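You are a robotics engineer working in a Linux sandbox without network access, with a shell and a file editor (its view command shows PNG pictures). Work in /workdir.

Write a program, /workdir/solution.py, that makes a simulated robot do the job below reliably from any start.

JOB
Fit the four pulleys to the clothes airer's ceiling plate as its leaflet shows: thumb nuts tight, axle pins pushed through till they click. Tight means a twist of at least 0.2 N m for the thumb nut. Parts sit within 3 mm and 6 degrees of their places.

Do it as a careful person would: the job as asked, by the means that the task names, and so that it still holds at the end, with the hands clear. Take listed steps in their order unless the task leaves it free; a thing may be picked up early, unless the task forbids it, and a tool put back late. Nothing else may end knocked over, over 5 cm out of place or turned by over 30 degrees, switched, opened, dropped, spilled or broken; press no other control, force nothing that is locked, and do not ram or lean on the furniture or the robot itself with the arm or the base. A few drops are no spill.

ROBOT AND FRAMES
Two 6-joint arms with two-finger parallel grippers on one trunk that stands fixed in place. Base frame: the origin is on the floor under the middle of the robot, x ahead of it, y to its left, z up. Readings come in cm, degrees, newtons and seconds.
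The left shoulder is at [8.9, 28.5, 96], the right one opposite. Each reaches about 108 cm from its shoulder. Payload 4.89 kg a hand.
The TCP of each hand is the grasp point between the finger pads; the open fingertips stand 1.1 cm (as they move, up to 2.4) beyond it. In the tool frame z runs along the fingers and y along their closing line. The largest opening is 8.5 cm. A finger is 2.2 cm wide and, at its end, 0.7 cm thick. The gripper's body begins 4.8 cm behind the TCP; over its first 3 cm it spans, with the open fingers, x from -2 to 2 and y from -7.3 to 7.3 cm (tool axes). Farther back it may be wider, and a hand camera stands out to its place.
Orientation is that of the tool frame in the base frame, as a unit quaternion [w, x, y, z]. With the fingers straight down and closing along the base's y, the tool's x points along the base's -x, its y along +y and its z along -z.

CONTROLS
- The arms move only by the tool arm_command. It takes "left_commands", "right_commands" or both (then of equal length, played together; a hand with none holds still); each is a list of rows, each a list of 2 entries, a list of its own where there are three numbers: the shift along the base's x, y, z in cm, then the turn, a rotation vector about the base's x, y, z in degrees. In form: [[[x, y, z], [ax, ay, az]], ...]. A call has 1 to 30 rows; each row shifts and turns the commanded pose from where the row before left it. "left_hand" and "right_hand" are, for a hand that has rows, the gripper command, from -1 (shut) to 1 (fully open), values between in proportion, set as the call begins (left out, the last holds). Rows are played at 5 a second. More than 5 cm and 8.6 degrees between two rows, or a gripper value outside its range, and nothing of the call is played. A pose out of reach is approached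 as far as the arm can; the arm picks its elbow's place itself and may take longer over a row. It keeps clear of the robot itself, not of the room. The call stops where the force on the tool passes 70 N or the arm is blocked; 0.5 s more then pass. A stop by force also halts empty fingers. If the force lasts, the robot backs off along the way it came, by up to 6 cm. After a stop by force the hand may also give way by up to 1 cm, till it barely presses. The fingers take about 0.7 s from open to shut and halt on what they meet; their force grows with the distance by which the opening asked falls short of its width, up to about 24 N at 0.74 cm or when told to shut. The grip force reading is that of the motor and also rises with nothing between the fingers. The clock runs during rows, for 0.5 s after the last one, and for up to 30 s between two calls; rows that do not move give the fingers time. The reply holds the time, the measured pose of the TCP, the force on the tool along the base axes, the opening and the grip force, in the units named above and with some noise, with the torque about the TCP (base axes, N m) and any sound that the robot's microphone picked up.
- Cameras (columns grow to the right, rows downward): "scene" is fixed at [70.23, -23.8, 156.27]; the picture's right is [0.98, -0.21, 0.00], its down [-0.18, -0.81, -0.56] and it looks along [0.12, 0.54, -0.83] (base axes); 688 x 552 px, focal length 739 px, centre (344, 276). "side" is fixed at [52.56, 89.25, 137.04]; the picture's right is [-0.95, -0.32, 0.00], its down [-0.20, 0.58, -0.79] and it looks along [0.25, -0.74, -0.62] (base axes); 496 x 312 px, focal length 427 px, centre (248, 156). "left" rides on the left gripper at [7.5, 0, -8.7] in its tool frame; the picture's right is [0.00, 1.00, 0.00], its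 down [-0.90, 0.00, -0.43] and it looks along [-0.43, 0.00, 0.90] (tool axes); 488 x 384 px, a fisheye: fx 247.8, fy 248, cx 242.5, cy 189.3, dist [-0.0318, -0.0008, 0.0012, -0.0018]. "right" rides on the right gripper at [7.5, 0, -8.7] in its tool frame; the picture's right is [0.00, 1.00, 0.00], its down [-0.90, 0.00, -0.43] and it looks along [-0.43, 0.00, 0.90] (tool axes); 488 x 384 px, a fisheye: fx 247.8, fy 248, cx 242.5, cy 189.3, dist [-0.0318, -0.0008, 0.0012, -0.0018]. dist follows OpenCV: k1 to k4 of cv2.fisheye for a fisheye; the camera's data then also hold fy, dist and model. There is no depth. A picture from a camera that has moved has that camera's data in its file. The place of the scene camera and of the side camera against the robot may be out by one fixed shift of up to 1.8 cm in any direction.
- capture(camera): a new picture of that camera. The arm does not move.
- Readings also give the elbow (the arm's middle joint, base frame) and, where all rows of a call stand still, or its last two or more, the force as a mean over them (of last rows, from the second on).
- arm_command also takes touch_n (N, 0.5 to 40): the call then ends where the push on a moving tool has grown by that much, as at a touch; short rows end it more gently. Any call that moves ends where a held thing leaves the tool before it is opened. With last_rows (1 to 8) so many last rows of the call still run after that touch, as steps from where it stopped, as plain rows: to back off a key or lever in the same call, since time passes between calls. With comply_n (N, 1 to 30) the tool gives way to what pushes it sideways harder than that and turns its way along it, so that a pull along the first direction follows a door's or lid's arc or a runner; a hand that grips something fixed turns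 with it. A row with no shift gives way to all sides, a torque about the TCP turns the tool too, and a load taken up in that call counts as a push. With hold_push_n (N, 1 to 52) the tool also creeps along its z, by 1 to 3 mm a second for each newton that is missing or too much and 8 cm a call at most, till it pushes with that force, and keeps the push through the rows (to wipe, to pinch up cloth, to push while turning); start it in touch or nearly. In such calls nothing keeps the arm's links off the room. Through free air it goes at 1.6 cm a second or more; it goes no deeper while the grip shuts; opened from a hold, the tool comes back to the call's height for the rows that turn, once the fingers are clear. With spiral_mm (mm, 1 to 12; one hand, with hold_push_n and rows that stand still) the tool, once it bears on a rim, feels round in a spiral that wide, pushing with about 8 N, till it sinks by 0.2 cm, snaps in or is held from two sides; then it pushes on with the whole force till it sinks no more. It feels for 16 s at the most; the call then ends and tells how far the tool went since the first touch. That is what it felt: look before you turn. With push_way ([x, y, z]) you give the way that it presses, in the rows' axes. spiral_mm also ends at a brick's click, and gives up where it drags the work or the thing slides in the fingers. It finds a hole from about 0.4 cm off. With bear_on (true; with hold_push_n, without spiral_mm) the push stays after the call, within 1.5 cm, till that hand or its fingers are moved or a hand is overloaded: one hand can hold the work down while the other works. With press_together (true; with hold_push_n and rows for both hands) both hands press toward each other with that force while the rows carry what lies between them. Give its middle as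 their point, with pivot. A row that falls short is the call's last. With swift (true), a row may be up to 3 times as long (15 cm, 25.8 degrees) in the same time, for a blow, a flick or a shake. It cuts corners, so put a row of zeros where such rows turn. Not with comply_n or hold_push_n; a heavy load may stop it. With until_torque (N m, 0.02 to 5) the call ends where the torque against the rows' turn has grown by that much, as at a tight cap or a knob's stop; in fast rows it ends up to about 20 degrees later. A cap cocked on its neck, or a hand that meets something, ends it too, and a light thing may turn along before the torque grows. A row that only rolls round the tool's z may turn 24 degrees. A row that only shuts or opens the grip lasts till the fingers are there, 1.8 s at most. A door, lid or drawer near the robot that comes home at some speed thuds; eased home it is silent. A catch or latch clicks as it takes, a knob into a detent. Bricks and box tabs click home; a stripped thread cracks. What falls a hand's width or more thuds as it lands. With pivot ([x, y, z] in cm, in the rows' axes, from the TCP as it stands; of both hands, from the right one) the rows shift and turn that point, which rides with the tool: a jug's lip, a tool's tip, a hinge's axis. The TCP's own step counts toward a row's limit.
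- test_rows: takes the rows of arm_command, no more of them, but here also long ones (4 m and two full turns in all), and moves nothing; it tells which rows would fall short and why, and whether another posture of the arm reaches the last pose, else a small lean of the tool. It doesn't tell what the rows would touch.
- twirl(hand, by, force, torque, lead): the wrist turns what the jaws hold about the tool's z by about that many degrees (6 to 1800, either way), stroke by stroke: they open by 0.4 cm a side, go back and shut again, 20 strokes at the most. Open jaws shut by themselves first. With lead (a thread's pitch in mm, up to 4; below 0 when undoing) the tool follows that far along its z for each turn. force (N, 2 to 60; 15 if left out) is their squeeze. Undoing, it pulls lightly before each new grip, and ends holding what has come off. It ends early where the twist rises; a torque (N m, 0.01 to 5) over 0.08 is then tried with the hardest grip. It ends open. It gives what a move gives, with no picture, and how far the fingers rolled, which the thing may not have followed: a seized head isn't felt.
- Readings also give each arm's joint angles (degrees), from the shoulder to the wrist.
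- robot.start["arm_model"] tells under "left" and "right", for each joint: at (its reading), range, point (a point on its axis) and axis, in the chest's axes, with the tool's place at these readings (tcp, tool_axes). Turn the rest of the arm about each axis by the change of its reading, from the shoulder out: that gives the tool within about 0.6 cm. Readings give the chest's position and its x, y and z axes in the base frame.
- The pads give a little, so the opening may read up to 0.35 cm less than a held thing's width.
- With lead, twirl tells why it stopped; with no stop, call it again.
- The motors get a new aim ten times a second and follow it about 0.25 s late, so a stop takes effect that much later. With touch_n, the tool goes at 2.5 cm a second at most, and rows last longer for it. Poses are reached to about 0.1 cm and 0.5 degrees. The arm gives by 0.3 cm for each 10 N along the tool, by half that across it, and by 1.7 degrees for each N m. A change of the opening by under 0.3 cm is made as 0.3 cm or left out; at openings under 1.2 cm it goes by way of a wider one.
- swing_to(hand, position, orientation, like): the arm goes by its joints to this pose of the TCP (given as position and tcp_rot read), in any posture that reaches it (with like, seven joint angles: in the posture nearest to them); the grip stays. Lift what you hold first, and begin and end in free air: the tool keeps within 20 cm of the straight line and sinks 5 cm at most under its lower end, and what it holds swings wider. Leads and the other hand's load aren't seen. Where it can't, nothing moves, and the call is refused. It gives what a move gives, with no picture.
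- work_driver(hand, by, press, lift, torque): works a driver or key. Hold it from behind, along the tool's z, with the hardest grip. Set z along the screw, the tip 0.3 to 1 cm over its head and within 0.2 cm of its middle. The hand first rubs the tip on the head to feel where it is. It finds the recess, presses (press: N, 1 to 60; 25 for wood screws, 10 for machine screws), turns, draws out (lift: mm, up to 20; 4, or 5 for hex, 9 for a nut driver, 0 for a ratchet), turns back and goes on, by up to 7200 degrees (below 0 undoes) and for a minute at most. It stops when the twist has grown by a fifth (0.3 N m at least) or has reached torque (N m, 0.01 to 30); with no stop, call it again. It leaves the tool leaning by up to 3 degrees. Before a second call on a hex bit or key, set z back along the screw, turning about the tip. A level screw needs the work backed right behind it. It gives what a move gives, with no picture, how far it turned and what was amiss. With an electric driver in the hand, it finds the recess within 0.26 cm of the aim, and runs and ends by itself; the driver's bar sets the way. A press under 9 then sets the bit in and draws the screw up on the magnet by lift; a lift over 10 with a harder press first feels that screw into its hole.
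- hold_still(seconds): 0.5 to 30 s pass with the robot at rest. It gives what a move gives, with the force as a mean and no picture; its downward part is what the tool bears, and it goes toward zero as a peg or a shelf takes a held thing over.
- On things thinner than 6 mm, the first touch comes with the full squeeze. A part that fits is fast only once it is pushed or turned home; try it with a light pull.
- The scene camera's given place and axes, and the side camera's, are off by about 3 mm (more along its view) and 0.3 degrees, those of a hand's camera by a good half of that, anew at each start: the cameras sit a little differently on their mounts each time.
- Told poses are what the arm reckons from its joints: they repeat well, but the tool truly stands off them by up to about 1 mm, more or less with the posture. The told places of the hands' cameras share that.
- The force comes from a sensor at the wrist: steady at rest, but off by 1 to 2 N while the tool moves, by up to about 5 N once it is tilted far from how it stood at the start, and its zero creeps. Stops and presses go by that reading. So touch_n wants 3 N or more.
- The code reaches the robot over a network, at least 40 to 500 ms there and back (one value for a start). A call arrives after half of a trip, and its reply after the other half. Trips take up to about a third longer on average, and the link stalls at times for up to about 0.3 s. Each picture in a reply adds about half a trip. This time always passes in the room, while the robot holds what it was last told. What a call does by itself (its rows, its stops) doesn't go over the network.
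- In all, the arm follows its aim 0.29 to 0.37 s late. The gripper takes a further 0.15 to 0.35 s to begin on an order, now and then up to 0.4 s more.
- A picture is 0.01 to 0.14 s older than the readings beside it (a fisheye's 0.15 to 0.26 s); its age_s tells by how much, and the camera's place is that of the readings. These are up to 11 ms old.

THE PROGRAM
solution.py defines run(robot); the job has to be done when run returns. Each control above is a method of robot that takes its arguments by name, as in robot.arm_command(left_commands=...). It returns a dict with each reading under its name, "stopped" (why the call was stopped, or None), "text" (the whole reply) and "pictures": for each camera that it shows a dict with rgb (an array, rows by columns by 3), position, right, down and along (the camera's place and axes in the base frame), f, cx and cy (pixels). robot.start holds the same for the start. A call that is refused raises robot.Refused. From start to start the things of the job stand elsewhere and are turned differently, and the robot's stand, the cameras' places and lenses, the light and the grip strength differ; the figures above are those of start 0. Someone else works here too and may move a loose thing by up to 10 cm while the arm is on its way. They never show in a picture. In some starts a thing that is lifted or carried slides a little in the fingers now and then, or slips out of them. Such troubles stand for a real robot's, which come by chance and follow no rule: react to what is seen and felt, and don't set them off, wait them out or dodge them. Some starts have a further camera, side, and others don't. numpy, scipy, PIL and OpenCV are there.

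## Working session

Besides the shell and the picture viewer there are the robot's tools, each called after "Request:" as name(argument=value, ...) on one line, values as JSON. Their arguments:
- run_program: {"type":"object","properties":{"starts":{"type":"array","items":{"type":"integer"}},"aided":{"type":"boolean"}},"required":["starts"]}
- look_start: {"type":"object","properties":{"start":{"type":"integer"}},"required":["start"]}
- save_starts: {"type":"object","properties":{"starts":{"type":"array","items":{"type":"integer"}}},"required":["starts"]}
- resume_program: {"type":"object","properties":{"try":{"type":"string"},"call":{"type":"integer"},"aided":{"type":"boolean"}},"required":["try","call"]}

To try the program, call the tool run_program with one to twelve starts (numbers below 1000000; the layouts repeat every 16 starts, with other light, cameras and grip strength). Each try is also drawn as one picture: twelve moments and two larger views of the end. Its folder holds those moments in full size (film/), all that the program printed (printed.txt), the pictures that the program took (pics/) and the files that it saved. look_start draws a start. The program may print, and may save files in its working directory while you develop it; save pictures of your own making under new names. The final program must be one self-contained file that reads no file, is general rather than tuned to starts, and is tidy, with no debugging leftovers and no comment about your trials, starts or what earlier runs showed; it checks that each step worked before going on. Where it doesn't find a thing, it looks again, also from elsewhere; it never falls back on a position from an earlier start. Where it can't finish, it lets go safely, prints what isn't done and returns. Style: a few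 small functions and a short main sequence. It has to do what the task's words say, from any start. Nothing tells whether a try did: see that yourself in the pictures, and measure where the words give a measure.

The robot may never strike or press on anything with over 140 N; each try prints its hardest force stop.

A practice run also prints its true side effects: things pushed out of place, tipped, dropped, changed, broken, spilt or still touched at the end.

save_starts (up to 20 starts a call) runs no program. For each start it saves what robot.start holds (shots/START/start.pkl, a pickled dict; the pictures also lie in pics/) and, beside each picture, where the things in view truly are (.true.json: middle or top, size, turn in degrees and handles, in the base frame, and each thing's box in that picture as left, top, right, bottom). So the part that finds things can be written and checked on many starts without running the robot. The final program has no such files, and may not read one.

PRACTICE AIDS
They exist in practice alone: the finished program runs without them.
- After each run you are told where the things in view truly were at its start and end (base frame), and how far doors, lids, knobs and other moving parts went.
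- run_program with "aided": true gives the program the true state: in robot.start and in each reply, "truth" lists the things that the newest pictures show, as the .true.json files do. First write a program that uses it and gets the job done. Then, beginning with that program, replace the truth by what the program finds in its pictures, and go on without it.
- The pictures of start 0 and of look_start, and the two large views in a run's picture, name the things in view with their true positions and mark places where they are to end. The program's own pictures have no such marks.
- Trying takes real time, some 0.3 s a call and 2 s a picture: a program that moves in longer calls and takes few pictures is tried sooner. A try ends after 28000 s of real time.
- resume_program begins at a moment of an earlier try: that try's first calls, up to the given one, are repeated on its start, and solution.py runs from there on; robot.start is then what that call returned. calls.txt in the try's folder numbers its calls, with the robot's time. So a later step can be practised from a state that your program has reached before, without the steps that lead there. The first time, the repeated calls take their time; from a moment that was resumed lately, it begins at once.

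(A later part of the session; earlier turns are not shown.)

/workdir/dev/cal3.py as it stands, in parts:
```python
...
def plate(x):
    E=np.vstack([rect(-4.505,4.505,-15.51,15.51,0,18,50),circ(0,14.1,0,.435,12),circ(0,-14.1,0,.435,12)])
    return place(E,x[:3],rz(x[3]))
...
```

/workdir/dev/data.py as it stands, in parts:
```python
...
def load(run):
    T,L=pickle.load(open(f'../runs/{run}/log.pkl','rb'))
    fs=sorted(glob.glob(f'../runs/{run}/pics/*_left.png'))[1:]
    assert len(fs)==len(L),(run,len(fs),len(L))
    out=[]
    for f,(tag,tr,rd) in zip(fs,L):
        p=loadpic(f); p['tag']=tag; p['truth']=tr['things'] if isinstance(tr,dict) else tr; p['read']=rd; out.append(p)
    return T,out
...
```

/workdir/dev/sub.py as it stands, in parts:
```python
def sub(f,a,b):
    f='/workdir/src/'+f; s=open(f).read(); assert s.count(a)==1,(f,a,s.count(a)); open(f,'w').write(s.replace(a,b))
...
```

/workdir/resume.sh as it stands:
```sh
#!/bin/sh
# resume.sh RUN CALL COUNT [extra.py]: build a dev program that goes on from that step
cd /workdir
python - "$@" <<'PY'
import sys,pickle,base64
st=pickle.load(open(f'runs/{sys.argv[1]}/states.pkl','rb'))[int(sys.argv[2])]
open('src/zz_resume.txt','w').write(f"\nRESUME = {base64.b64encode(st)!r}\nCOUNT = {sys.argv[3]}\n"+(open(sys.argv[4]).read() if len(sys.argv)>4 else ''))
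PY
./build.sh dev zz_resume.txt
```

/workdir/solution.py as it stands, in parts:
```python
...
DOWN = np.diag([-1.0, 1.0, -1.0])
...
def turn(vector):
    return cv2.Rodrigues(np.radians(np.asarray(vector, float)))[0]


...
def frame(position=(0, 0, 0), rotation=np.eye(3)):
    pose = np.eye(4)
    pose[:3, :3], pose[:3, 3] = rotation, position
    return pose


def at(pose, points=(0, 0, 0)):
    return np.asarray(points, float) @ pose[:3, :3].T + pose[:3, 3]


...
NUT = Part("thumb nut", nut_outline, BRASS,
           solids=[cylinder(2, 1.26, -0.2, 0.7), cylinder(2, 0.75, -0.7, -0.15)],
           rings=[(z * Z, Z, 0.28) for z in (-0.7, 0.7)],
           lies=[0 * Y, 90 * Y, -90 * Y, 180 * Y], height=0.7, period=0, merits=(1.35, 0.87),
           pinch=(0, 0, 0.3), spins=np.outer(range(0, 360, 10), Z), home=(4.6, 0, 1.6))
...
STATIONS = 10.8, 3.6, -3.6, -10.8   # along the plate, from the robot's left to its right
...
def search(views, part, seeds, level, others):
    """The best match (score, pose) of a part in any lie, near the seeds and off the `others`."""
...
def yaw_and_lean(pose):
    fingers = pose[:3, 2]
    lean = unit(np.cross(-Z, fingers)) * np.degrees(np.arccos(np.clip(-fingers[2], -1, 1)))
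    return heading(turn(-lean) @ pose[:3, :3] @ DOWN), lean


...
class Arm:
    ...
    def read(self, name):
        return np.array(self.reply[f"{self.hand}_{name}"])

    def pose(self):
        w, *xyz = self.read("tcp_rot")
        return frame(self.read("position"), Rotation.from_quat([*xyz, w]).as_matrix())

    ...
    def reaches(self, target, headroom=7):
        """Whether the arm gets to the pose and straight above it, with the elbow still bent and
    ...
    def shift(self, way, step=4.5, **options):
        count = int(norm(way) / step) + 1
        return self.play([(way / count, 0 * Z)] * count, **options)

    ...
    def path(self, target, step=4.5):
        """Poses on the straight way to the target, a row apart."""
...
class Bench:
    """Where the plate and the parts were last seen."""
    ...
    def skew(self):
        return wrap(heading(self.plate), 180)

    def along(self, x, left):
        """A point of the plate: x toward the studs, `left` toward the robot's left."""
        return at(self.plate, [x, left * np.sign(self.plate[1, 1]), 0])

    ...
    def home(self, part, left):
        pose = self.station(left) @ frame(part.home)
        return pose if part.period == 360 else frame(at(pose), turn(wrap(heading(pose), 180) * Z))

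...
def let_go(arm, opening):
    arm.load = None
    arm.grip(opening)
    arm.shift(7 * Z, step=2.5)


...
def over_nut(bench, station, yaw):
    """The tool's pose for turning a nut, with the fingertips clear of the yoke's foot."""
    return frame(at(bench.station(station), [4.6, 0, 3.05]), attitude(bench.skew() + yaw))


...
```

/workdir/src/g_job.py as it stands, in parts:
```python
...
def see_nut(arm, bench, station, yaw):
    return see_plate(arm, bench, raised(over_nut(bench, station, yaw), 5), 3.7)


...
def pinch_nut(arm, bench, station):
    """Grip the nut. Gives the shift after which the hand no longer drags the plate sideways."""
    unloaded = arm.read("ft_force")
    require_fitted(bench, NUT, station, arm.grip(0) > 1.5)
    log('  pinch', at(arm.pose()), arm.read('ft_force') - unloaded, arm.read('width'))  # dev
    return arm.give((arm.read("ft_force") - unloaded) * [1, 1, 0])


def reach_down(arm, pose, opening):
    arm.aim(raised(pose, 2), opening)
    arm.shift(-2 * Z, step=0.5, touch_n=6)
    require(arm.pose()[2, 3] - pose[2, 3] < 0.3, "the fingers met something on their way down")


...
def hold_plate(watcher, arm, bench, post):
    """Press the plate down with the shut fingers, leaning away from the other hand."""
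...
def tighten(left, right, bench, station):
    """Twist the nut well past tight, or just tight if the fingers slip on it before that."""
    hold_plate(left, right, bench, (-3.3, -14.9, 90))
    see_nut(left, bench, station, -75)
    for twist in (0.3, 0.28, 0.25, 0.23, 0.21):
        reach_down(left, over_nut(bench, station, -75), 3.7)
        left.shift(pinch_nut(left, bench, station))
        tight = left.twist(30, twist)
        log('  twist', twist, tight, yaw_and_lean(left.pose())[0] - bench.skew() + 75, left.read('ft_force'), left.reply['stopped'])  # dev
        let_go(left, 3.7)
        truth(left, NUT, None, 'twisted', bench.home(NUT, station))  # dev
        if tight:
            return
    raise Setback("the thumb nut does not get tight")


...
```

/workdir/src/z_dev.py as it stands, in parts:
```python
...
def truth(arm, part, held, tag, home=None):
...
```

```bash
cd /workdir; ls dev; cat src/e_bench.py
```

```text
a0.txt
a1.txt
arm0.py
arm1.py
base.py
big.py
cal1.npy
cal1.py
cal2.py
cal3.py
cal4.py
cam.py
crop.py
data.py
drops.py
e1.py
e10.py
e2.py
e26.py
e27.py
e28.py
e29.py
e3.py
e30.py
e31.py
e32.py
e4.py
e5.py
e6.py
e7.py
e8.py
e9.py
exp1.py
exp2.py
exp3.py
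final_028.py
g1.py
mc.py
mont.py
mounts.pkl
nd.py
off.py
p1.py
pq.py
pq2.py
rd.py
reach.py
reach2.py
reach3.py
samp.py
solid.py
sub.py
sum.py
t1.py
t2.py
t3.py
t4.py
t5.py
t6.py
t7.py
t8.py
t9.py
t_shift.py
t_tw.py
u1.py
u10.py
u2.py
u2b0.txt
u2b1.txt
u3.py
u3r.py
u4.py
u4_all.txt
u5.py
u6.py
u7.py
u8.py
u9.py
vis.py


# ---------------------------------------------------------------- the things on the bench

BENCH = np.array([80.0, 22.0, 72.0])   # rough middle of the area that is searched
LOOKOUTS = [((-8, 14, 24), 0, 0), ((8, 8, 20), 0, 15), ((8, -12, 20), -15, 25), ((-4, -8, 23), 0, 5),
            ((-12, -14, 20), -20, 0), ((-14, 4, 18), 0, 0), ((6, 18, 18), 0, 10), ((2, -2, 16), 0, 15)]


def alike(part, a, b, angle):
    """Whether two poses of a part head the same way to within the angle."""
    return not part.period or abs(wrap(heading(a) - heading(b), part.period)) < angle


class Bench:
    """Where the plate and the parts were last seen."""

    def __init__(self):
        self.plate = None
        self.loose = {part: [] for part in PARTS}   # poses of those that lie ready to be taken
        self.laid_out = {}                          # their poses at the beginning
        self.fitted = set()                         # of (part, station)
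        self.lost = None                            # near where a part lies that has to be found again

    def level(self):
        return self.plate[2, 3] + PLATE.low[2]

    def skew(self):
        return wrap(heading(self.plate), 180)

    def along(self, x, left):
        """A point of the plate: x toward the studs, `left` toward the robot's left."""
        return at(self.plate, [x, left * np.sign(self.plate[1, 1]), 0])

    def station(self, left):
        return frame(self.along(-2.25, left), self.plate[:3, :3])

    def home(self, part, left):
        pose = self.station(left) @ frame(part.home)
        return pose if part.period == 360 else frame(at(pose), turn(wrap(heading(pose), 180) * Z))

    def known(self, part):
        return self.loose[part] + [self.home(kind, left) for kind, left in self.fitted if kind is part]

    def forget(self, part, pose):
        self.loose[part] = [other for other in self.loose[part] if other is not pose]
        self.lost = at(pose, part.middle)

    def remember(self, part, pose):
        self.loose[part].append(pose)
        self.lost = None

    def gaps(self, points):
        """How far the points are from the plate, the racks and the parts."""
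        things = [([PLATE], self.plate)] + [([STUD], self.station(left)) for left in STATIONS]
        for part in PARTS:
            things += [(part.solids, pose) for pose in self.known(part)]
            things += [([part.rack], pose) for pose in self.laid_out[part] if part.rack]
        flat = points.reshape(-1, 3)
        gaps, low = np.full(len(flat), 3.0), flat[:, 2] < self.level() + 8
        for solids, pose in things:
            near = low & (abs(flat - at(pose)) < (20 if solids[0] is PLATE else 10)).all(1)
            gaps[near] = np.minimum(gaps[near], distance(solids, pose, flat[near]))
        return gaps.reshape(points.shape[:-1])

    def beyond(self, points, *more):
        """How far the points lie outside the area over which the job's things were spread."""
        spread = [at(self.plate, [x, y, 0]) for x in (-4.5, 4.5) for y in (-15.5, 15.5)]
        spread += [at(pose, part.middle) for part in PARTS for pose in self.laid_out[part]]
        sides = ConvexHull([point[:2] for point in spread + list(more)]).equations
        return (points[..., :2] @ sides[:, :2].T + sides[:, 2]).max(-1)

    def room(self, points):
        """How far the points are from everything; outside the area, things may stand ever higher."""
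        more = [Z, 40 * Y, -40 * Y] + ([] if self.lost is None else [self.lost])
        top = self.level() + 1.5 * np.clip(self.beyond(points, *more) - 6, 0, None)
        return np.minimum(points[..., 2] - top, self.gaps(points))

    def settle(self, part, pose):
        """List a part as ready if it stands as it should, in its rack or free on the bench."""
        level = part.resting(np.r_[at(pose)[:2], self.level()], turn(heading(pose) * Z))
        ready = abs(pose[2, 3] - level[2, 3]) < 0.35 and self.gaps(at(level, part.hull)).min() > 0.2
        for place in self.laid_out[part] if part.rack else []:
            if norm(at(place) - at(pose)) < 0.6 and alike(part, place, pose, 15):
                level[2, 3], ready = place[2, 3], True
        if ready and (abs(pose[2, 0]) < 0.2 if part.rack else pose[2, 2] > 0.96):
            self.remember(part, level)

    def fit_plate(self, view, guess, least, windows=(4, 2.5, 2)):
        """Bring the plate's pose up to date if it is seen well enough near the guess."""
        pose, quality = refine([view], plate_outline, guess, [0.5, 0.5, 0, 0, 0, 2], windows=windows)
        log('plate', at(pose), heading(pose), quality)  # dev
        if quality > least:
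            self.plate = pose
        return quality > least

    def spot(self, views, part, centre, reach):
        """Poses of level parts of one kind at the height of `centre`, the clearest first."""
        yaws = np.arange(-part.period / 2, part.period / 2 + 1, 10)
        matches, poses = [], []
        for view in views:
            for score, pose in scan(view, part.outline, centre, reach, yaws, 0.2, 8):
                if score > 0.35:
                    score, pose = scan(view, part.outline, at(pose), 1, yaws, 0.2)[0]
                    window = np.clip(80 / norm(view.eye - at(pose)), 2.5, 5)
                    fits = [refine([view], part.outline, spun(pose, yaw * Z), [0.5, 0.5, 0, 0, 0, 8],
                                   windows=(window, 2.5, 2)) for yaw in (0, -5, 5)]
                    pose, quality = max(fits, key=lambda fit: fit[1])
                    matches.append((score + quality, pose))
        taken = [at(self.home(part, left), part.middle) for left in STATIONS]
        for merit, pose in sorted(matches, key=lambda match: -match[0]):
            middle = at(pose, part.middle)
            if merit > part.merits[0] and all(norm(middle - place) > 2.4 for place in taken):
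                taken.append(middle)
                poses.append(pose)
                log('  spot', part.name, at(pose), heading(pose), merit)  # dev
        return poses

    def count(self, views, part):
        """List the loose parts of one kind; those in a rack lie in a row."""
        def in_row(a, b):
            along, across = abs(at(inv(a) @ b))[[0, 1] if part is WHEEL else [1, 0]]
            return along < 17 and across < 0.6 + 0.1 * along and alike(part, a, b, 15)

        poses = self.spot(views, part, np.r_[BENCH[:2], self.level() + part.height], 36)
        if part.rack:
            poses = max(([b for b in poses if in_row(a, b)][:4] for a in poses), key=len, default=[])
        self.loose[part] = poses[:4 - sum(kind is part for kind, _ in self.fitted)]


def look_around(arm, lookouts, scatter=0):
    """Views from the lookouts, or from up to `scatter` beside them."""
    views = []
    for offset, yaw, pitch in lookouts:
        x, y, spin = RANDOM.uniform(-scatter, scatter, 3)
        pose = frame(BENCH + offset + [x, y, 0], turn((yaw + 4 * spin) * Z) @ turn(-pitch * Y) @ DOWN)
        if not scatter or arm.reaches(pose, 0):
            arm.go(pose, 8.5)
            views.append(arm.look())
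    return views


def calibrate(arm, bench, views):
    """Find the plate, and with it how the hand's camera sits and which side the studs are on."""
    yaws, centre = np.arange(-90, 90, 3), BENCH - PLATE.low[2] * Z
    matches = [(*scan(view, plate_outline, centre, 25, yaws, 0.4)[0], view) for view in views]
    _, plate, view = max(matches, key=lambda match: match[0])
    plate, quality = refine([view], plate_outline, plate, [1, 1, 2, 0, 0, 3], windows=(6, 3, 2))
    require(quality > 0.7, "the plate is not to be seen")
    close = []
    for offset, yaw, pitch in (((0, -8, 7), 70, 0), ((0, 0, 7), 0, 22), ((0, 8, 7), -70, 0),
                               ((2, 0, 12), 0, 0)):
        arm.go(plate @ frame(offset, turn(yaw * Z) @ turn(-pitch * Y) @ DOWN))
        close.append(arm.look())
    plate, quality = refine(close, plate_outline, plate, [1, 1, 1, 0, 0, 2], arm.mount, (6, 3, 2, 2))
    require(quality > 0.85, "the plate has moved")
    studs = np.array([[2.35 + x, left + y, z] for left in STATIONS for z in (0, 0.7, 1.4)
                      for x in (-0.3, 0, 0.3) for y in (-0.3, 0, 0.3)])
    ways = [plate, spun(plate, 180 * Z)]
    contrast = [close[-1].sample(GREY, close[-1].pixels(at(way, studs))).reshape(4, -1).std(1).sum()
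                for way in ways]
    bench.plate = ways[int(np.argmax(contrast))]
    log('calibrated', at(bench.plate), heading(bench.plate), quality, arm.mount, np.array(contrast))  # dev
    for view in views:
        view.correct(arm.mount)


def survey(left, right, bench):
    right.go(PARKED["right"], 0)
    views = look_around(left, LOOKOUTS[:4])
    calibrate(left, bench, views)
    for part in PARTS:
        bench.count(views, part)
        if len(bench.loose[part]) < 4:
            views += look_around(left, LOOKOUTS[len(views):])
            bench.count(views, part)
        bench.laid_out[part] = list(bench.loose[part])
        log('survey', part.name, len(bench.loose[part]))  # dev


def close_views(arm, bench, point):
    """Views of a point of the bench from three sides."""
    outward, views = np.degrees(np.arctan2(*(point - arm.pivots[0])[1::-1])), []
    for yaw in (-55, 0, 55):
        for lean in (0, 10, 20, 30):
            rotation = attitude(outward + yaw, turn(outward * Z) @ (-lean * Y)) @ turn(-20 * Y)
            pose = frame(np.r_[point[:2], bench.level()], rotation) @ frame((-2.5, 0, -11))
            if arm.reaches(pose, 0) and bench.room(at(pose, hand_points(8.5))).min() > 1:
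                arm.go(pose, 8.5)
                views.append(arm.look())
                break
    return views


def find_lost(arm, bench, part):
    """Search outward from where a part was lost, and look twice at what is found."""
    def look(centre, reach, merit):
        ticks = np.arange(-reach, reach, 0.3)
        seeds = np.array(list(product(ticks, ticks, (0.6, 1.4, 2.2)))) + np.r_[centre[:2], bench.level()]
        seeds, views = seeds[bench.gaps(seeds) > 0], close_views(arm, bench, centre)
        others = [at(pose, part.middle) for pose in bench.known(part)]
        if not views or not len(seeds):
            return None
        score, pose = search(views, part, seeds, bench.level(), others)
        log('search', part.name, centre, reach, len(views), score, *([at(pose, part.middle), pose[2, :3]] if score else []))  # dev
        return pose if score > merit else None

    steps = sorted(np.array(list(product(range(-3, 4), range(-3, 4), [0]))) * 13.0, key=norm)
    for centre in bench.lost + np.array(steps):
        pose = look(centre, 8, 0.85 * part.merits[1]) if bench.beyond(centre, bench.lost) < 8 else None
        if pose is not None and (pose := look(at(pose, part.middle), 2.5, part.merits[1])) is not None:
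            bench.lost = at(pose, part.middle)
            return pose
    raise Setback(f"a {part.name} is not to be found")
```

```bash
cd /workdir; cat > dev/clear.py <<'EOF'
import sys; sys.path.insert(0,'/workdir')
from solution import *
from scipy.spatial import cKDTree
def dense(opening):
    pts=[]
    for x in np.linspace(-1.1,1.1,5):
        for s in (-1,1):
            for (y0,z0),(y1,z1) in zip(((0,2.3),(0.7,2.3),(0.8,0.7),(1.2,-0.3),(2.2,-1.7)),((0.7,2.3),(0.8,0.7),(1.2,-0.3),(2.2,-1.7),(3.2,-3.2))):
                for t in np.linspace(0,1,5): pts.append((x,s*(opening/2+y0+(y1-y0)*t),z0+(z1-z0)*t))
    pts+=list(product(np.linspace(-2,2,5),np.linspace(-7.3,7.3,30),np.linspace(-4.8,-7.8,5)))
    pts+=[(4.5*np.cos(a),4.5*np.sin(a),z) for a in np.linspace(0,6.28,24) for z in np.arange(-8,-30,-1)]
    pts+=list(product(np.linspace(5.5,9.5,5),np.linspace(-2,2,5),np.linspace(-8,-11,4)))
    return np.array(pts)
for side in (1,-1):
    b=Bench(); b.plate=frame((77,19,72.47),turn((0 if side>0 else 180)*Z))
    for yawr,pitch in ((90,30),(90,35),(70,35),(55,35)):
        rot=turn(yawr*Z)@turn(-pitch*Y)@DOWN
        pr=frame(b.along(-3.3,-14.9)-rot@[1.1,0,2.37],rot)
        tree=cKDTree(at(pr,dense(0)))
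        print(side,yawr,pitch,[ (y, round(tree.query(at(over_nut(b,-10.8,y),dense(3.7)))[0].min(),1)) for y in range(-50,-135,-10)])
EOF
python dev/clear.py | sed 's/np.float64//g'
```

```text
1 90 30 [(-50, (0.1)), (-60, (0.2)), (-70, (0.7)), (-80, (1.5)), (-90, (1.6)), (-100, (1.6)), (-110, (1.5)), (-120, (1.5)), (-130, (0.8))]
1 90 35 [(-50, (0.3)), (-60, (0.4)), (-70, (1.3)), (-80, (2.4)), (-90, (2.4)), (-100, (2.5)), (-110, (2.4)), (-120, (2.1)), (-130, (1.3))]
1 70 35 [(-50, (0.3)), (-60, (0.5)), (-70, (1.2)), (-80, (2.0)), (-90, (2.4)), (-100, (2.6)), (-110, (3.0)), (-120, (3.3)), (-130, (3.3))]
1 55 35 [(-50, (0.6)), (-60, (0.8)), (-70, (1.1)), (-80, (1.6)), (-90, (2.4)), (-100, (2.8)), (-110, (3.1)), (-120, (3.5)), (-130, (3.7))]
-1 90 30 [(-50, (0.8)), (-60, (1.5)), (-70, (1.5)), (-80, (1.6)), (-90, (1.6)), (-100, (1.5)), (-110, (0.7)), (-120, (0.2)), (-130, (0.1))]
-1 90 35 [(-50, (1.3)), (-60, (2.1)), (-70, (2.4)), (-80, (2.5)), (-90, (2.4)), (-100, (2.4)), (-110, (1.3)), (-120, (0.4)), (-130, (0.3))]
-1 70 35 [(-50, (0.1)), (-60, (0.3)), (-70, (0.4)), (-80, (0.8)), (-90, (1.1)), (-100, (1.2)), (-110, (1.2)), (-120, (0.3)), (-130, (0.2))]
-1 55 35 [(-50, (0.1)), (-60, (0.1)), (-70, (0.1)), (-80, (0.2)), (-90, (0.3)), (-100, (0.2)), (-110, (0.2)), (-120, (0.3)), (-130, (0.2))]
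```

```bash
cd /workdir; ls shots | tr '\n' ' '; cat > dev/posts.py <<'EOF'
import sys,glob,re,pickle; sys.path.insert(0,'/workdir')
from solution import *
class R: pass
seen={}
for f in sorted(glob.glob('/workdir/runs/02[357]_start*/log.txt')):
    n=int(re.search(r'start(\d+)',f).group(1))
    m=re.search(r'calibrated \[(.*?)\] (\S+)',open(f).read())
    if m: seen[n%16]=(n,np.array(m.group(1).split(),float),float(m.group(2)))
for k,(n,p,h) in sorted(seen.items()):
    r=R(); r.start=pickle.load(open(f'/workdir/shots/{k}/start.pkl','rb'))
    arm=Arm(r,'right'); b=Bench(); b.plate=frame(p,turn(h*Z)); out=[]
    for x,left,bearing in ((-3.3,-14.9,90),(3.5,-7.2,65),(3.3,-14.9,90)):
        ok=[]
        for yaw,pitch in ((bearing, 30), (bearing, 35), (bearing - 20, 35), (bearing - 35, 35)):
            rot=turn((b.skew()+yaw)*Z)@turn(-pitch*Y)@DOWN
            ok.append(int(arm.reaches(frame(b.along(x,left)-rot@[1.1,0,2.37],rot))))
        out.append(ok)
    print(k,n,p,h,out)
EOF
python dev/posts.py
```

```text
0 1 10 11 12 13 14 15 2 3 4 5 6 7 8 9 0 416 [78.57 26.3  72.31] 4.62 [[1, 1, 1, 1], [1, 1, 1, 1], [1, 1, 1, 1]]
1 401 [81.69 18.   72.33] -5.0 [[1, 1, 1, 1], [1, 1, 1, 1], [1, 1, 1, 1]]
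2 450 [82.61 18.55 72.28] 0.78 [[1, 1, 1, 1], [1, 1, 1, 1], [1, 1, 1, 1]]
3 419 [86.24 17.44 72.42] -0.16 [[1, 1, 1, 1], [1, 1, 1, 1], [1, 1, 1, 1]]
4 420 [80.05 17.69 72.51] 3.67 [[1, 1, 1, 1], [1, 1, 1, 1], [1, 1, 1, 1]]
5 453 [81.17 11.58 72.39] -177.8 [[1, 1, 1, 1], [1, 1, 1, 1], [1, 1, 1, 1]]
6 438 [81.28 28.4  72.49] -4.12 [[1, 1, 1, 1], [1, 1, 1, 1], [1, 1, 1, 1]]
7 439 [79.5  29.51 72.38] 5.97 [[1, 1, 1, 1], [1, 1, 1, 1], [1, 1, 1, 1]]
8 440 [76.52 19.23 72.54] 0.44 [[1, 1, 1, 1], [1, 1, 1, 1], [1, 1, 1, 1]]
9 441 [75.48 23.6  72.44] 10.5 [[1, 1, 1, 1], [1, 1, 1, 1], [1, 1, 1, 1]]
10 442 [71.75 17.96 72.41] -0.51 [[1, 1, 1, 1], [1, 1, 1, 1], [1, 1, 1, 1]]
11 443 [77.3  27.31 72.39] 1.72 [[1, 1, 1, 1], [1, 1, 1, 1], [1, 1, 1, 1]]
12 444 [75.23 21.31 72.51] 3.0 [[1, 1, 1, 1], [1, 1, 1, 1], [1, 1, 1, 1]]
13 445 [81.31 17.59 72.4 ] 0.13 [[1, 1, 1, 1], [1, 1, 1, 1], [1, 1, 1, 1]]
14 446 [77.94 23.06 72.45] 0.12 [[1, 1, 1, 1], [1, 1, 1, 1], [1, 1, 1, 1]]
15 447 [74.87 21.68 72.41] -1.06 [[1, 1, 1, 1], [1, 1, 1, 1], [1, 1, 1, 1]]
```

```bash
cd /workdir; cp -r src src_old24; cd dev; python - <<'EOF'
from sub import *
f='g_job.py'
import inspect; print(inspect.getsource(sub))
EOF
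```

```text
def sub(f,a,b):
    f='/workdir/src/'+f; s=open(f).read(); assert s.count(a)==1,(f,a,s.count(a)); open(f,'w').write(s.replace(a,b))
```

```bash
cd /workdir/dev; python - <<'EOF'
from sub import *
f='g_job.py'
sub(f,'''    see_nut(left, bench, station, -75)
    for twist in (0.3, 0.28, 0.25, 0.23, 0.21):
        reach_down(left, over_nut(bench, station, -75), 3.7)
        left.shift(pinch_nut(left, bench, station))
        tight = left.twist(30, twist)
        log('  twist', twist, tight, yaw_and_lean(left.pose())[0] - bench.skew() + 75,''','''    yaw = -75 if bench.plate[0, 0] > 0 else -60
    see_nut(left, bench, station, yaw)
    for twist in (0.3, 0.28, 0.25, 0.23, 0.21):
        reach_down(left, over_nut(bench, station, yaw), 3.7)
        left.shift(pinch_nut(left, bench, station))
        tight = left.twist(40, twist)
        log('  twist', twist, tight, yaw_and_lean(left.pose())[0] - bench.skew() - yaw,''')
EOF
cat > t_tw2.py <<'EOF'

_resume = dev_resume
def sweep(left, right, bench, station, by, yaw):
    hold_plate(left, right, bench, (-3.3, -14.9, 90))
    see_nut(left, bench, station, yaw)
    for twist in (0.22, 0.24, 0.26, 0.28):
        reach_down(left, over_nut(bench, station, yaw), 3.7)
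        left.shift(pinch_nut(left, bench, station))
        tight = left.twist(by, twist)
        log('  SWEEP', station, by, twist, tight, yaw_and_lean(left.pose())[0] - bench.skew() - yaw, left.reply['stopped'])
        log('     ', left.reply['text'][:110].replace('\n', ' '), left.reply['text'][110:220].replace('\n', ' '), left.reply['text'][220:330].replace('\n', ' '))
        let_go(left, 3.7)
    truth(left, NUT, None, 'twisted', bench.home(NUT, station))
def dev_resume(steps, left, right, bench):
    _resume(steps, left, right, bench)
    return [("tighten", tighten, s) for s in STATIONS] + [("sweep", sweep, s, 40, -75) for s in STATIONS]
EOF
cd ..; ./resume.sh 029_start456 300 5 dev/t_tw2.py; python -c "import ast;ast.parse(open('solution.py').read())"
```

```text
(no output)
```

Request:
resume_program(try="029_start456", call=300, aided=true)

```text
start 456: the program ran to its end; ended at 1500 s after 391 calls; force stops 0; side effects: none; picture: runs/030_start456/film.png
truly, at the start (base frame, cm): ceiling plate middle [76.5, 19.3, 72.9], turned -89.0 degrees; pulley yoke middle [87.2, 29.8, 73.7], turned -55.0 degrees; pulley wheel middle [68.8, 41.0, 74.4], turned -89.0 degrees; pulley yoke middle [87.0, 19.5, 73.7], turned -73.0 degrees; pulley wheel middle [73.8, 41.1, 74.4], turned -89.0 degrees; pulley yoke middle [89.2, 12.8, 73.7], turned -81.0 degrees; pulley wheel middle [78.8, 41.2, 74.4], turned -89.0 degrees; pulley yoke middle [86.3, 6.0, 73.7], turned -86.0 degrees; pulley wheel middle [83.8, 41.3, 74.4], turned -89.0 degrees; thumb nut middle [56.8, 23.9, 72.7], turned -86.0 degrees; axle pin middle [60.5, 18.1, 73.5], turned -89.0 degrees; thumb nut middle [68.4, -0.3, 72.7], turned 168.0 degrees; axle pin middle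 [60.6, 13.1, 73.5], turned -89.0 degrees; thumb nut middle [63.9, 23.9, 72.7], turned 136.0 degrees; axle pin middle [60.6, 8.1, 73.5], turned -89.0 degrees; thumb nut middle [74.8, -2.0, 72.7], turned -152.0 degrees
truly, at the end (base frame, cm): ceiling plate middle [76.7, 19.3, 72.9], turned -89.0 degrees; pulley yoke middle [76.8, 30.1, 74.1], turned -89.0 degrees; pulley wheel middle [68.8, 41.0, 74.4], turned -89.0 degrees; pulley yoke middle [76.8, 23.0, 74.1], turned -89.0 degrees; pulley wheel middle [73.8, 41.1, 74.4], turned -89.0 degrees; pulley yoke middle [76.9, 15.7, 74.1], turned -89.0 degrees; pulley wheel middle [78.8, 41.2, 74.4], turned -89.0 degrees; pulley yoke middle [77.0, 8.5, 74.1], turned -89.0 degrees; pulley wheel middle [83.8, 41.3, 74.4], turned -89.0 degrees; thumb nut middle [79.0, 23.0, 73.4], turned -90.0 degrees; axle pin middle [60.5, 18.1, 73.5], turned -89.0 degrees; thumb nut middle [79.1, 8.6, 73.4], turned -178.0 degrees; axle pin middle [60.6, 13.1, 73.5], turned -89.0 degrees; thumb nut middle [78.9, 30.2, 73.4], turned 134.0 degrees; axle pin middle [60.6, 8.1, 73.5], turned -89.0 degrees; thumb nut middle [79.0, 15.8, 73.4], turned -138.0 degrees
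While trying to tighten: the thumb nut does not get tight.
All four pulleys are fitted, the nuts tight and the pins home.
END 1499.9
```

```bash
cd /workdir; grep -v "plate \[" runs/030_start456/log.txt | cut -c1-330
```

```text
    0.0 # 300 STEP tighten
  607.5 # 305 hold [ 0.01 -0.01 -0.14] [0.2 0.2 0.5]
  612.3 # 309   hold [-0.01 -0.03 -0.16] [-2.2 -3.2 39.1]
  620.1 # 314   pinch [79.04 30.18 75.46] [-2.7 -1.7 -0.1] 2.61
  627.5 # 316   twist 0.30 False -39.88 [-0.1  0.3 -0.1] None
  629.9 # 319    TRUE twisted thumb nut [-0.06 -0.09 -0.67] yaw 136.00 tilt 0 [72.7, 74.1]
  635.3 # 322   pinch [78.99 30.18 75.52] [-2.5 -0.1 -0.3] 2.61
  651.7 # 324   twist 0.28 False -39.46 [0.4 0.3 0.1] None
  654.1 # 327    TRUE twisted thumb nut [-0.16  0.01 -0.67] yaw 136.00 tilt 0 [72.7, 74.1]
  661.6 # 332   pinch [79.   30.19 75.54] [-0.8 -0.5  0.4] 2.61
  679.0 # 334   twist 0.25 False -40.80 [ 0.   0.4 -0.1] None
  681.4 # 337    TRUE twisted thumb nut [-0.16  0.01 -0.67] yaw 135.00 tilt 0 [72.7, 74.1]
  688.9 # 342   pinch [79.   30.17 75.48] [-0.8 -0.6  0.3] 2.61
  704.0 # 344    STOPPED the twist at the wrist rose to the torque asked for 
  704.0 # 344   twist 0.23 True -19.13 [-0.1  0.2 -0.2] the twist at the wrist rose to the torque asked for
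  707.1 # 347    TRUE twisted thumb nut [-0.16  0.01 -0.67] yaw 135.00 tilt 0 [72.7, 74.1]
  707.1 # 347 STEP tighten
  715.3 # 354   pinch [79.09 22.84 75.48] [-4.4 -0.6  0.9] 2.61
  723.4 # 356   twist 0.30 False -40.06 [-0.3  0.4 -0.7] None
  725.8 # 359    TRUE twisted thumb nut [-0.19  0.07 -0.67] yaw -86.00 tilt 0 [72.7, 74.1]
  733.5 # 364   pinch [79.06 22.98 75.5 ] [-4.1 -1.5  1.5] 2.57
  740.8 # 366   twist 0.28 False -40.06 [0.4 0.6 0. ] None
  743.9 # 369    TRUE twisted thumb nut [-0.19  0.07 -0.67] yaw -86.00 tilt 0 [72.7, 74.1]
  751.3 # 374   pinch [79.12 22.86 75.5 ] [-2.3 -0.4  0.5] 2.54
  758.7 # 376   twist 0.25 False -39.81 [0.4 0.2 0.1] None
  761.1 # 379    TRUE twisted thumb nut [-0.19  0.07 -0.67] yaw -87.00 tilt 0 [72.7, 74.1]
  768.4 # 384   pinch [79.09 22.88 75.49] [-3.3 -0.6  0.5] 2.54
  776.0 # 386   twist 0.23 False -39.90 [ 0.5  0.8 -0.4] None
  779.0 # 389    TRUE twisted thumb nut [-0.19  0.07 -0.67] yaw -87.00 tilt 0 [72.7, 74.1]
  786.7 # 394   pinch [79.06 22.91 75.44] [-4.  -1.2  0.1] 2.54
  803.2 # 396   twist 0.21 False -40.73 [1.  0.8 0.1] None
  806.2 # 399    TRUE twisted thumb nut [-0.19  0.07 -0.67] yaw -88.00 tilt 0 [72.7, 74.1]
  806.2 # 399 SETBACK tighten the thumb nut does not get tight
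  806.2 # 399 STEP tighten
  828.6 # 410 hold [-0.05 -0.02 -0.14] [-0.2 -0.1  1.3]
  833.4 # 414   hold [-0.09 -0.06 -0.16] [-0.4 -0.2 36.8]
  843.0 # 421   pinch [79.05 22.97 75.47] [-2.2 -0.2  0.7] 2.54
  850.4 # 423   twist 0.30 False -40.14 [-0.1  0.9 -1. ] None
  853.5 # 426    TRUE twisted thumb nut [-0.15  0.06 -0.67] yaw -88.00 tilt 0 [72.7, 74.1]
  861.0 # 431   pinch [79.06 22.88 75.57] [-2.4 -0.6  0. ] 2.54
  868.4 # 433   twist 0.28 False -40.14 [ 0.7  0.4 -0.3] None
  871.4 # 436    TRUE twisted thumb nut [-0.15  0.06 -0.67] yaw -88.00 tilt 0 [72.7, 74.1]
  879.1 # 441   pinch [79.03 22.95 75.55] [-5.9  1.1  2.4] 2.54
  896.0 # 443   twist 0.25 False -43.29 [ 0.   0.  -0.9] None
  898.4 # 446    TRUE twisted thumb nut [-0.15  0.06 -0.67] yaw -89.00 tilt 0 [72.7, 74.1]
  904.9 # 450   pinch [79.04 22.94 75.53] [-2.6 -0.9 -0.1] 2.54
  919.0 # 452    STOPPED the twist at the wrist rose to the torque asked for 
  919.0 # 452   twist 0.23 True -2.89 [-0.7  0.6 -0.5] the twist at the wrist rose to the torque asked for
  921.4 # 455    TRUE twisted thumb nut [-0.15  0.06 -0.67] yaw -89.00 tilt 0 [72.7, 74.1]
  921.4 # 455 STEP tighten
  928.3 # 461   pinch [79.11 15.71 75.53] [-1.3 -1.1 -0.4] 2.61
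  936.0 # 463   twist 0.30 False -39.57 [ 0.8 -0.4 -0.2] None
  938.4 # 466    TRUE twisted thumb nut [-0.16  0.09 -0.67] yaw -136.00 tilt 0 [72.7, 74.1]
  944.7 # 470   pinch [79.12 15.7  75.51] [-2.1 -0.2  0. ] 2.61
  962.4 # 472   twist 0.28 False -42.97 [ 0.6  0.8 -0.6] None
  964.8 # 475    TRUE twisted thumb nut [-0.16  0.09 -0.67] yaw -136.00 tilt 0 [72.7, 74.1]
  971.5 # 479   pinch [79.1  15.71 75.48] [-2.  -0.3 -0.5] 2.61
  987.7 # 481   twist 0.25 False -41.99 [ 0.5  0.3 -0.5] None
  990.7 # 484    TRUE twisted thumb nut [-0.16  0.09 -0.67] yaw -137.00 tilt 0 [72.7, 74.1]
  996.4 # 487   pinch [79.1  15.72 75.54] [-1.4 -0.4  0.6] 2.61
 1013.1 # 489   twist 0.23 False -40.81 [ 0.3 -0.1 -0.6] None
 1015.5 # 492    TRUE twisted thumb nut [-0.16  0.09 -0.67] yaw -137.00 tilt 0 [72.7, 74.1]
 1021.0 # 495   pinch [79.08 15.73 75.48] [-3.9 -0.5  1.4] 2.61
 1036.5 # 497    STOPPED the twist at the wrist rose to the torque asked for 
 1036.5 # 497   twist 0.21 True -20.27 [-0.2 -0.1 -0.6] the twist at the wrist rose to the torque asked for
 1039.5 # 500    TRUE twisted thumb nut [-0.16  0.09 -0.67] yaw -138.00 tilt 0 [72.7, 74.1]
 1039.5 # 500 STEP tighten
 1047.8 # 507   pinch [79.19  8.4  75.41] [-4.2 -0.5 -0.8] 2.57
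 1054.6 # 509   twist 0.30 False -39.92 [ 0.5  0.3 -0.3] None
 1057.6 # 512    TRUE twisted thumb nut [-0.18  0.04 -0.67] yaw -175.00 tilt 0 [72.7, 74.1]
 1062.8 # 515   pinch [79.16  8.48 75.48] [-4.7 -1.5  1. ] 2.57
 1070.2 # 517   twist 0.28 False -39.86 [ 0.1  0.7 -0.4] None
 1072.6 # 520    TRUE twisted thumb nut [-0.18  0.04 -0.67] yaw -175.00 tilt 0 [72.7, 74.1]
 1080.0 # 525   pinch [79.17  8.52 75.53] [-2.1 -1.4 -0.4] 2.57
 1087.4 # 527   twist 0.25 False -39.92 [ 0.4 -0.1  0.1] None
 1089.8 # 530    TRUE twisted thumb nut [-0.18  0.04 -0.67] yaw -176.00 tilt 0 [72.7, 74.1]
 1097.6 # 535   pinch [79.19  8.5  75.51] [-5.9 -0.4  2.9] 2.54
 1105.0 # 537   twist 0.23 False -40.11 [ 0.2  0.8 -0.8] None
 1107.3 # 540    TRUE twisted thumb nut [-0.18  0.04 -0.67] yaw -176.00 tilt 0 [72.7, 74.1]
 1112.8 # 543   pinch [79.16  8.52 75.48] [-3.3 -1.3 -0.1] 2.54
 1126.9 # 545    STOPPED the twist at the wrist rose to the torque asked for 
 1126.9 # 545   twist 0.21 True -2.29 [-0.2  0.5 -0.3] the twist at the wrist rose to the torque asked for
 1129.3 # 548    TRUE twisted thumb nut [-0.18  0.04 -0.67] yaw -177.00 tilt 0 [72.7, 74.1]
 1129.3 # 548 STEP sweep
 1137.7 # 553   pinch [78.99 30.13 75.5 ] [-0.9 -0.5 -0.2] 2.61
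 1153.0 # 555    STOPPED the twist at the wrist rose to the torque asked for 
 1153.0 # 555   SWEEP 10.80 40 0.22 True -18.12 the twist at the wrist rose to the torque asked for
 1153.0 # 555       time: 1153.0 left_position: [78.99, 30.1, 75.58] left_tcp_rot: [0.003, 0.723, 0.691, 0.002] left_ft_force: [0. 4, -0.3, -0.4] left_mean force: [0.57, -0.34, -0.43] left_ft_torque: [0.0, 0.03, 0.01] left_width: 3.98 left_g rasp_force: 0.1 left_joint angles: [-1.2, 48.7, 0.0, 79.8, 128.9, 89.9, -93.8] left_elbo
 1163.0 # 562   pinch [79.   30.12 75.44] [-2.5 -0.9  0.7] 2.61
 1178.4 # 564    STOPPED the twist at the wrist rose to the torque asked for 
 1178.4 # 564   SWEEP 10.80 40 0.24 True -18.76 the twist at the wrist rose to the torque asked for
 1178.4 # 564       time: 1178.4 left_position: [78.96, 30.04, 75.4] left_tcp_rot: [-0.001, 0.727, 0.687, -0.002] left_ft_force: [ 0.4, 1.0, -0.2] left_mean force: [0.46, 1.33, 0.03] left_ft_torque: [-0.16, 0.04, 0.0] left_width: 3.98 left_g rasp_force: 0.0 left_joint angles: [-1.2, 49.0, 0.0, 79.2, 128.1, 89.9, -94.4] left_elbo
 1187.7 # 571   pinch [78.98 30.27 75.56] [-1.8 -0.9  0.6] 2.61
 1204.7 # 573   SWEEP 10.80 40 0.26 False -42.85 None
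 1204.7 # 573       time: 1204.7 left_position: [79.05, 30.29, 75.59] left_tcp_rot: [0.0, 0.854, 0.52, 0.002] left_ft_force: [0.4,  0.2, -0.8] left_mean force: [0.31, 0.03, -1.01] left_ft_torque: [-0.06, 0.06, 0.01] left_width: 3.98 left_gra sp_force: 0.1 left_joint angles: [-1.3, 48.8, 0.0, 79.5, 128.4, 90.1, -118.6] left_elbow
 1212.5 # 578   pinch [79.05 30.2  75.51] [-1.8 -0.8 -0.7] 2.61
 1229.3 # 580   SWEEP 10.80 40 0.28 False -41.83 None
 1229.3 # 580       time: 1229.3 left_position: [79.12, 30.22, 75.5] left_tcp_rot: [0.0, 0.85, 0.528, 0.0] left_ft_force: [0.0, 0. 6, -0.4] left_mean force: [-0.5, 0.23, -0.34] left_ft_torque: [-0.1, -0.03, 0.02] left_width: 3.98 left_grasp_ force: 0.0 left_joint angles: [-1.3, 49.0, 0.0, 79.2, 128.2, 90.0, -117.6] left_elbow: [
 1232.3 # 583    TRUE twisted thumb nut [-0.06  0.01 -0.67] yaw 134.00 tilt 0 [72.7, 74.1]
 1232.3 # 583 STEP sweep
 1239.0 # 588   pinch [79.11 22.91 75.47] [-3.1 -1.2  0. ] 2.54
 1253.1 # 590    STOPPED the twist at the wrist rose to the torque asked for 
 1253.1 # 590   SWEEP 3.60 40 0.22 True -3.19 the twist at the wrist rose to the torque asked for
 1253.1 # 590       time: 1253.1 left_position: [79.09, 22.9, 75.49] left_tcp_rot: [0.003, 0.629, 0.777, 0.002] left_ft_force: [0. 1, 0.2, -0.2] left_mean force: [-0.02, 0.45, 0.25] left_ft_torque: [-0.05, 0.01, 0.01] left_width: 3.86 left_g rasp_force: 0.0 left_joint angles: [4.4, 50.6, 0.0, 76.2, 127.1, 90.0, -73.6] left_elbow
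 1261.4 # 596   pinch [79.1  22.88 75.55] [-2.5  0.2  1.5] 2.54
 1275.6 # 598    STOPPED the twist at the wrist rose to the torque asked for 
 1275.6 # 598   SWEEP 3.60 40 0.24 True -4.50 the twist at the wrist rose to the torque asked for
 1275.6 # 598       time: 1275.6 left_position: [79.07, 22.89, 75.59] left_tcp_rot: [-0.001, 0.638, 0.77, 0.002] left_ft_force: [- 0.1, 0.3, -0.6] left_mean force: [0.17, 0.48, -0.67] left_ft_torque: [-0.06, -0.03, 0.0] left_width: 3.86 left _grasp_force: 0.0 left_joint angles: [4.5, 50.6, 0.0, 75.7, 126.3, 90.2, -74.8] left_elb
 1284.9 # 605   pinch [79.12 22.82 75.54] [-4.7  0.1  2.8] 2.54
 1301.5 # 607   SWEEP 3.60 40 0.26 False -42.53 None
 1301.5 # 607       time: 1301.5 left_position: [78.98, 22.84, 75.61] left_tcp_rot: [-0.001, 0.854, 0.52, -0.004] left_ft_force: [ 0.5, 0.3, -0.7] left_mean force: [0.87, 0.45, -1.11] left_ft_torque: [-0.07, 0.06, 0.0] left_width: 3.78 left_ grasp_force: 0.1 left_joint angles: [4.4, 50.6, 0.0, 75.5, 125.7, 89.9, -112.9] left_elb
 1310.4 # 613   pinch [79.08 22.9  75.5 ] [-2.6 -0.4 -0.4] 2.54
 1326.7 # 615   SWEEP 3.60 40 0.28 False -43.36 None
 1326.7 # 615       time: 1326.7 left_position: [79.03, 22.92, 75.6] left_tcp_rot: [0.003, 0.858, 0.514, 0.001] left_ft_force: [0. 3, 0.2, 0.0] left_mean force: [0.42, 0.52, -0.27] left_ft_torque: [-0.06, 0.05, 0.01] left_width: 3.78 left_gr asp_force: 0.1 left_joint angles: [4.3, 50.4, 0.0, 76.3, 126.9, 89.7, -113.8] left_elbow
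 1329.3 # 618    TRUE twisted thumb nut [-0.18  0.08 -0.67] yaw -90.00 tilt 0 [72.7, 74.1]
 1329.3 # 618 STEP sweep
 1338.4 # 625   pinch [79.15 15.61 75.45] [-4.7  0.2  1.4] 2.61
 1353.4 # 627    STOPPED the twist at the wrist rose to the torque asked for 
 1353.4 # 627   SWEEP -3.60 40 0.22 True -21.02 the twist at the wrist rose to the torque asked for
 1353.4 # 627       time: 1353.4 left_position: [79.1, 15.6, 75.52] left_tcp_rot: [0.001, 0.741, 0.671, 0.0] left_ft_force: [0.0,  0.4, -0.8] left_mean force: [0.19, 0.01, -0.75] left_ft_torque: [-0.07, -0.02, 0.02] left_width: 3.98 left_gra sp_force: 0.2 left_joint angles: [9.9, 53.2, 0.0, 70.7, 123.9, 90.0, -85.7] left_elbow: 
 1361.5 # 632   pinch [79.12 15.7  75.54] [-3.2 -1.1  1. ] 2.61
 1376.5 # 634    STOPPED the twist at the wrist rose to the torque asked for 
 1376.5 # 634   SWEEP -3.60 40 0.24 True -21.51 the twist at the wrist rose to the torque asked for
 1376.5 # 634       time: 1376.5 left_position: [79.1, 15.65, 75.55] left_tcp_rot: [0.0, 0.744, 0.668, -0.001] left_ft_force: [-0. 2, -0.3, -0.6] left_mean force: [-0.22, 0.3, -0.47] left_ft_torque: [0.02, -0.04, 0.0] left_width: 3.98 left_g rasp_force: 0.0 left_joint angles: [9.8, 53.2, 0.0, 70.5, 123.5, 89.8, -86.4] left_elbow
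 1384.7 # 640   pinch [79.13 15.69 75.49] [-4.  -1.8  1.5] 2.61
 1401.6 # 642   SWEEP -3.60 40 0.26 False -43.24 None
 1401.6 # 642       time: 1401.6 left_position: [79.11, 15.68, 75.51] left_tcp_rot: [0.0, 0.857, 0.516, 0.001] left_ft_force: [0.1 , 0.6, -0.3] left_mean force: [-0.93, 0.26, -0.1] left_ft_torque: [-0.11, 0.0, -0.01] left_width: 3.98 left_gr asp_force: 0.1 left_joint angles: [9.8, 53.2, 0.0, 70.7, 123.9, 90.0, -108.1] left_elbow
 1410.1 # 647   pinch [79.14 15.66 75.5 ] [-4.4 -2.   2.1] 2.61
 1418.1 # 649   SWEEP -3.60 40 0.28 False -40.26 None
 1418.1 # 649       time: 1418.1 left_position: [79.1, 15.58, 75.58] left_tcp_rot: [0.0, 0.843, 0.538, -0.002] left_ft_force: [-0. 7, 0.4, -0.1] left_mean force: [-0.93, 0.75, -0.31] left_ft_torque: [-0.09, -0.1, 0.03] left_width: 3.86 left_ grasp_force: 0.0 left_joint angles: [9.9, 53.2, 0.0, 70.4, 123.4, 89.8, -105.0] left_elb
 1420.5 # 652    TRUE twisted thumb nut [-0.25  0.08 -0.67] yaw -138.00 tilt 0 [72.7, 74.1]
 1420.5 # 652 STEP sweep
 1428.1 # 658   pinch [79.17  8.57 75.44] [-3.7 -0.5  1.4] 2.54
 1435.5 # 660   SWEEP -10.80 40 0.22 False -39.81 None
 1435.5 # 660       time: 1435.5 left_position: [79.12, 8.55, 75.46] left_tcp_rot: [0.002, 0.841, 0.542, 0.002] left_ft_force: [0. 3, 0.5, -0.6] left_mean force: [0.85, 0.9, -0.97] left_ft_torque: [-0.09, 0.02, 0.01] left_width: 3.86 left_gr asp_force: 0.1 left_joint angles: [15.0, 56.5, 0.0, 64.0, 120.8, 90.1, -99.4] left_elbow
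 1443.2 # 665   pinch [79.17  8.52 75.55] [-1.6 -2.  -0.1] 2.54
 1450.5 # 667   SWEEP -10.80 40 0.24 False -39.49 None
 1450.5 # 667       time: 1450.5 left_position: [79.21, 8.49, 75.61] left_tcp_rot: [-0.001, 0.839, 0.544, -0.003] left_ft_force: [ -0.1, 0.8, -0.8] left_mean force: [-0.5, 0.91, -0.82] left_ft_torque: [-0.14, -0.04, -0.01] left_width: 3.94 l eft_grasp_force: 0.1 left_joint angles: [15.0, 56.8, 0.0, 63.0, 119.4, 89.9, -99.2] left
 1458.3 # 672   pinch [79.18  8.53 75.43] [-1.8 -1.3 -0.4] 2.54
 1465.7 # 674   SWEEP -10.80 40 0.26 False -40.06 None
 1465.7 # 674       time: 1465.7 left_position: [79.12, 8.49, 75.52] left_tcp_rot: [0.0, 0.842, 0.54, 0.001] left_ft_force: [-0.3,  0.5, 0.0] left_mean force: [0.36, 0.52, -0.53] left_ft_torque: [-0.1, -0.06, 0.02] left_width: 3.94 left_gras p_force: 0.0 left_joint angles: [15.0, 56.6, 0.0, 63.7, 120.3, 90.1, -99.6] left_elbow: 
 1474.3 # 680   pinch [79.16  8.6  75.49] [-2.5 -0.4 -0.2] 2.54
 1482.0 # 682   SWEEP -10.80 40 0.28 False -40.06 None
 1482.0 # 682       time: 1482.0 left_position: [79.15, 8.59, 75.48] left_tcp_rot: [0.0, 0.842, 0.54, 0.001] left_ft_force: [-0.1,  0.4, -0.6] left_mean force: [0.39, 0.16, -0.5] left_ft_torque: [-0.1, -0.03, -0.01] left_width: 3.86 left_gra sp_force: 0.1 left_joint angles: [15.0, 56.6, 0.0, 63.7, 120.3, 90.1, -99.7] left_elbow:
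 1485.1 # 685    TRUE twisted thumb nut [-0.17  0.04 -0.67] yaw -178.00 tilt 0 [72.7, 74.1]
```

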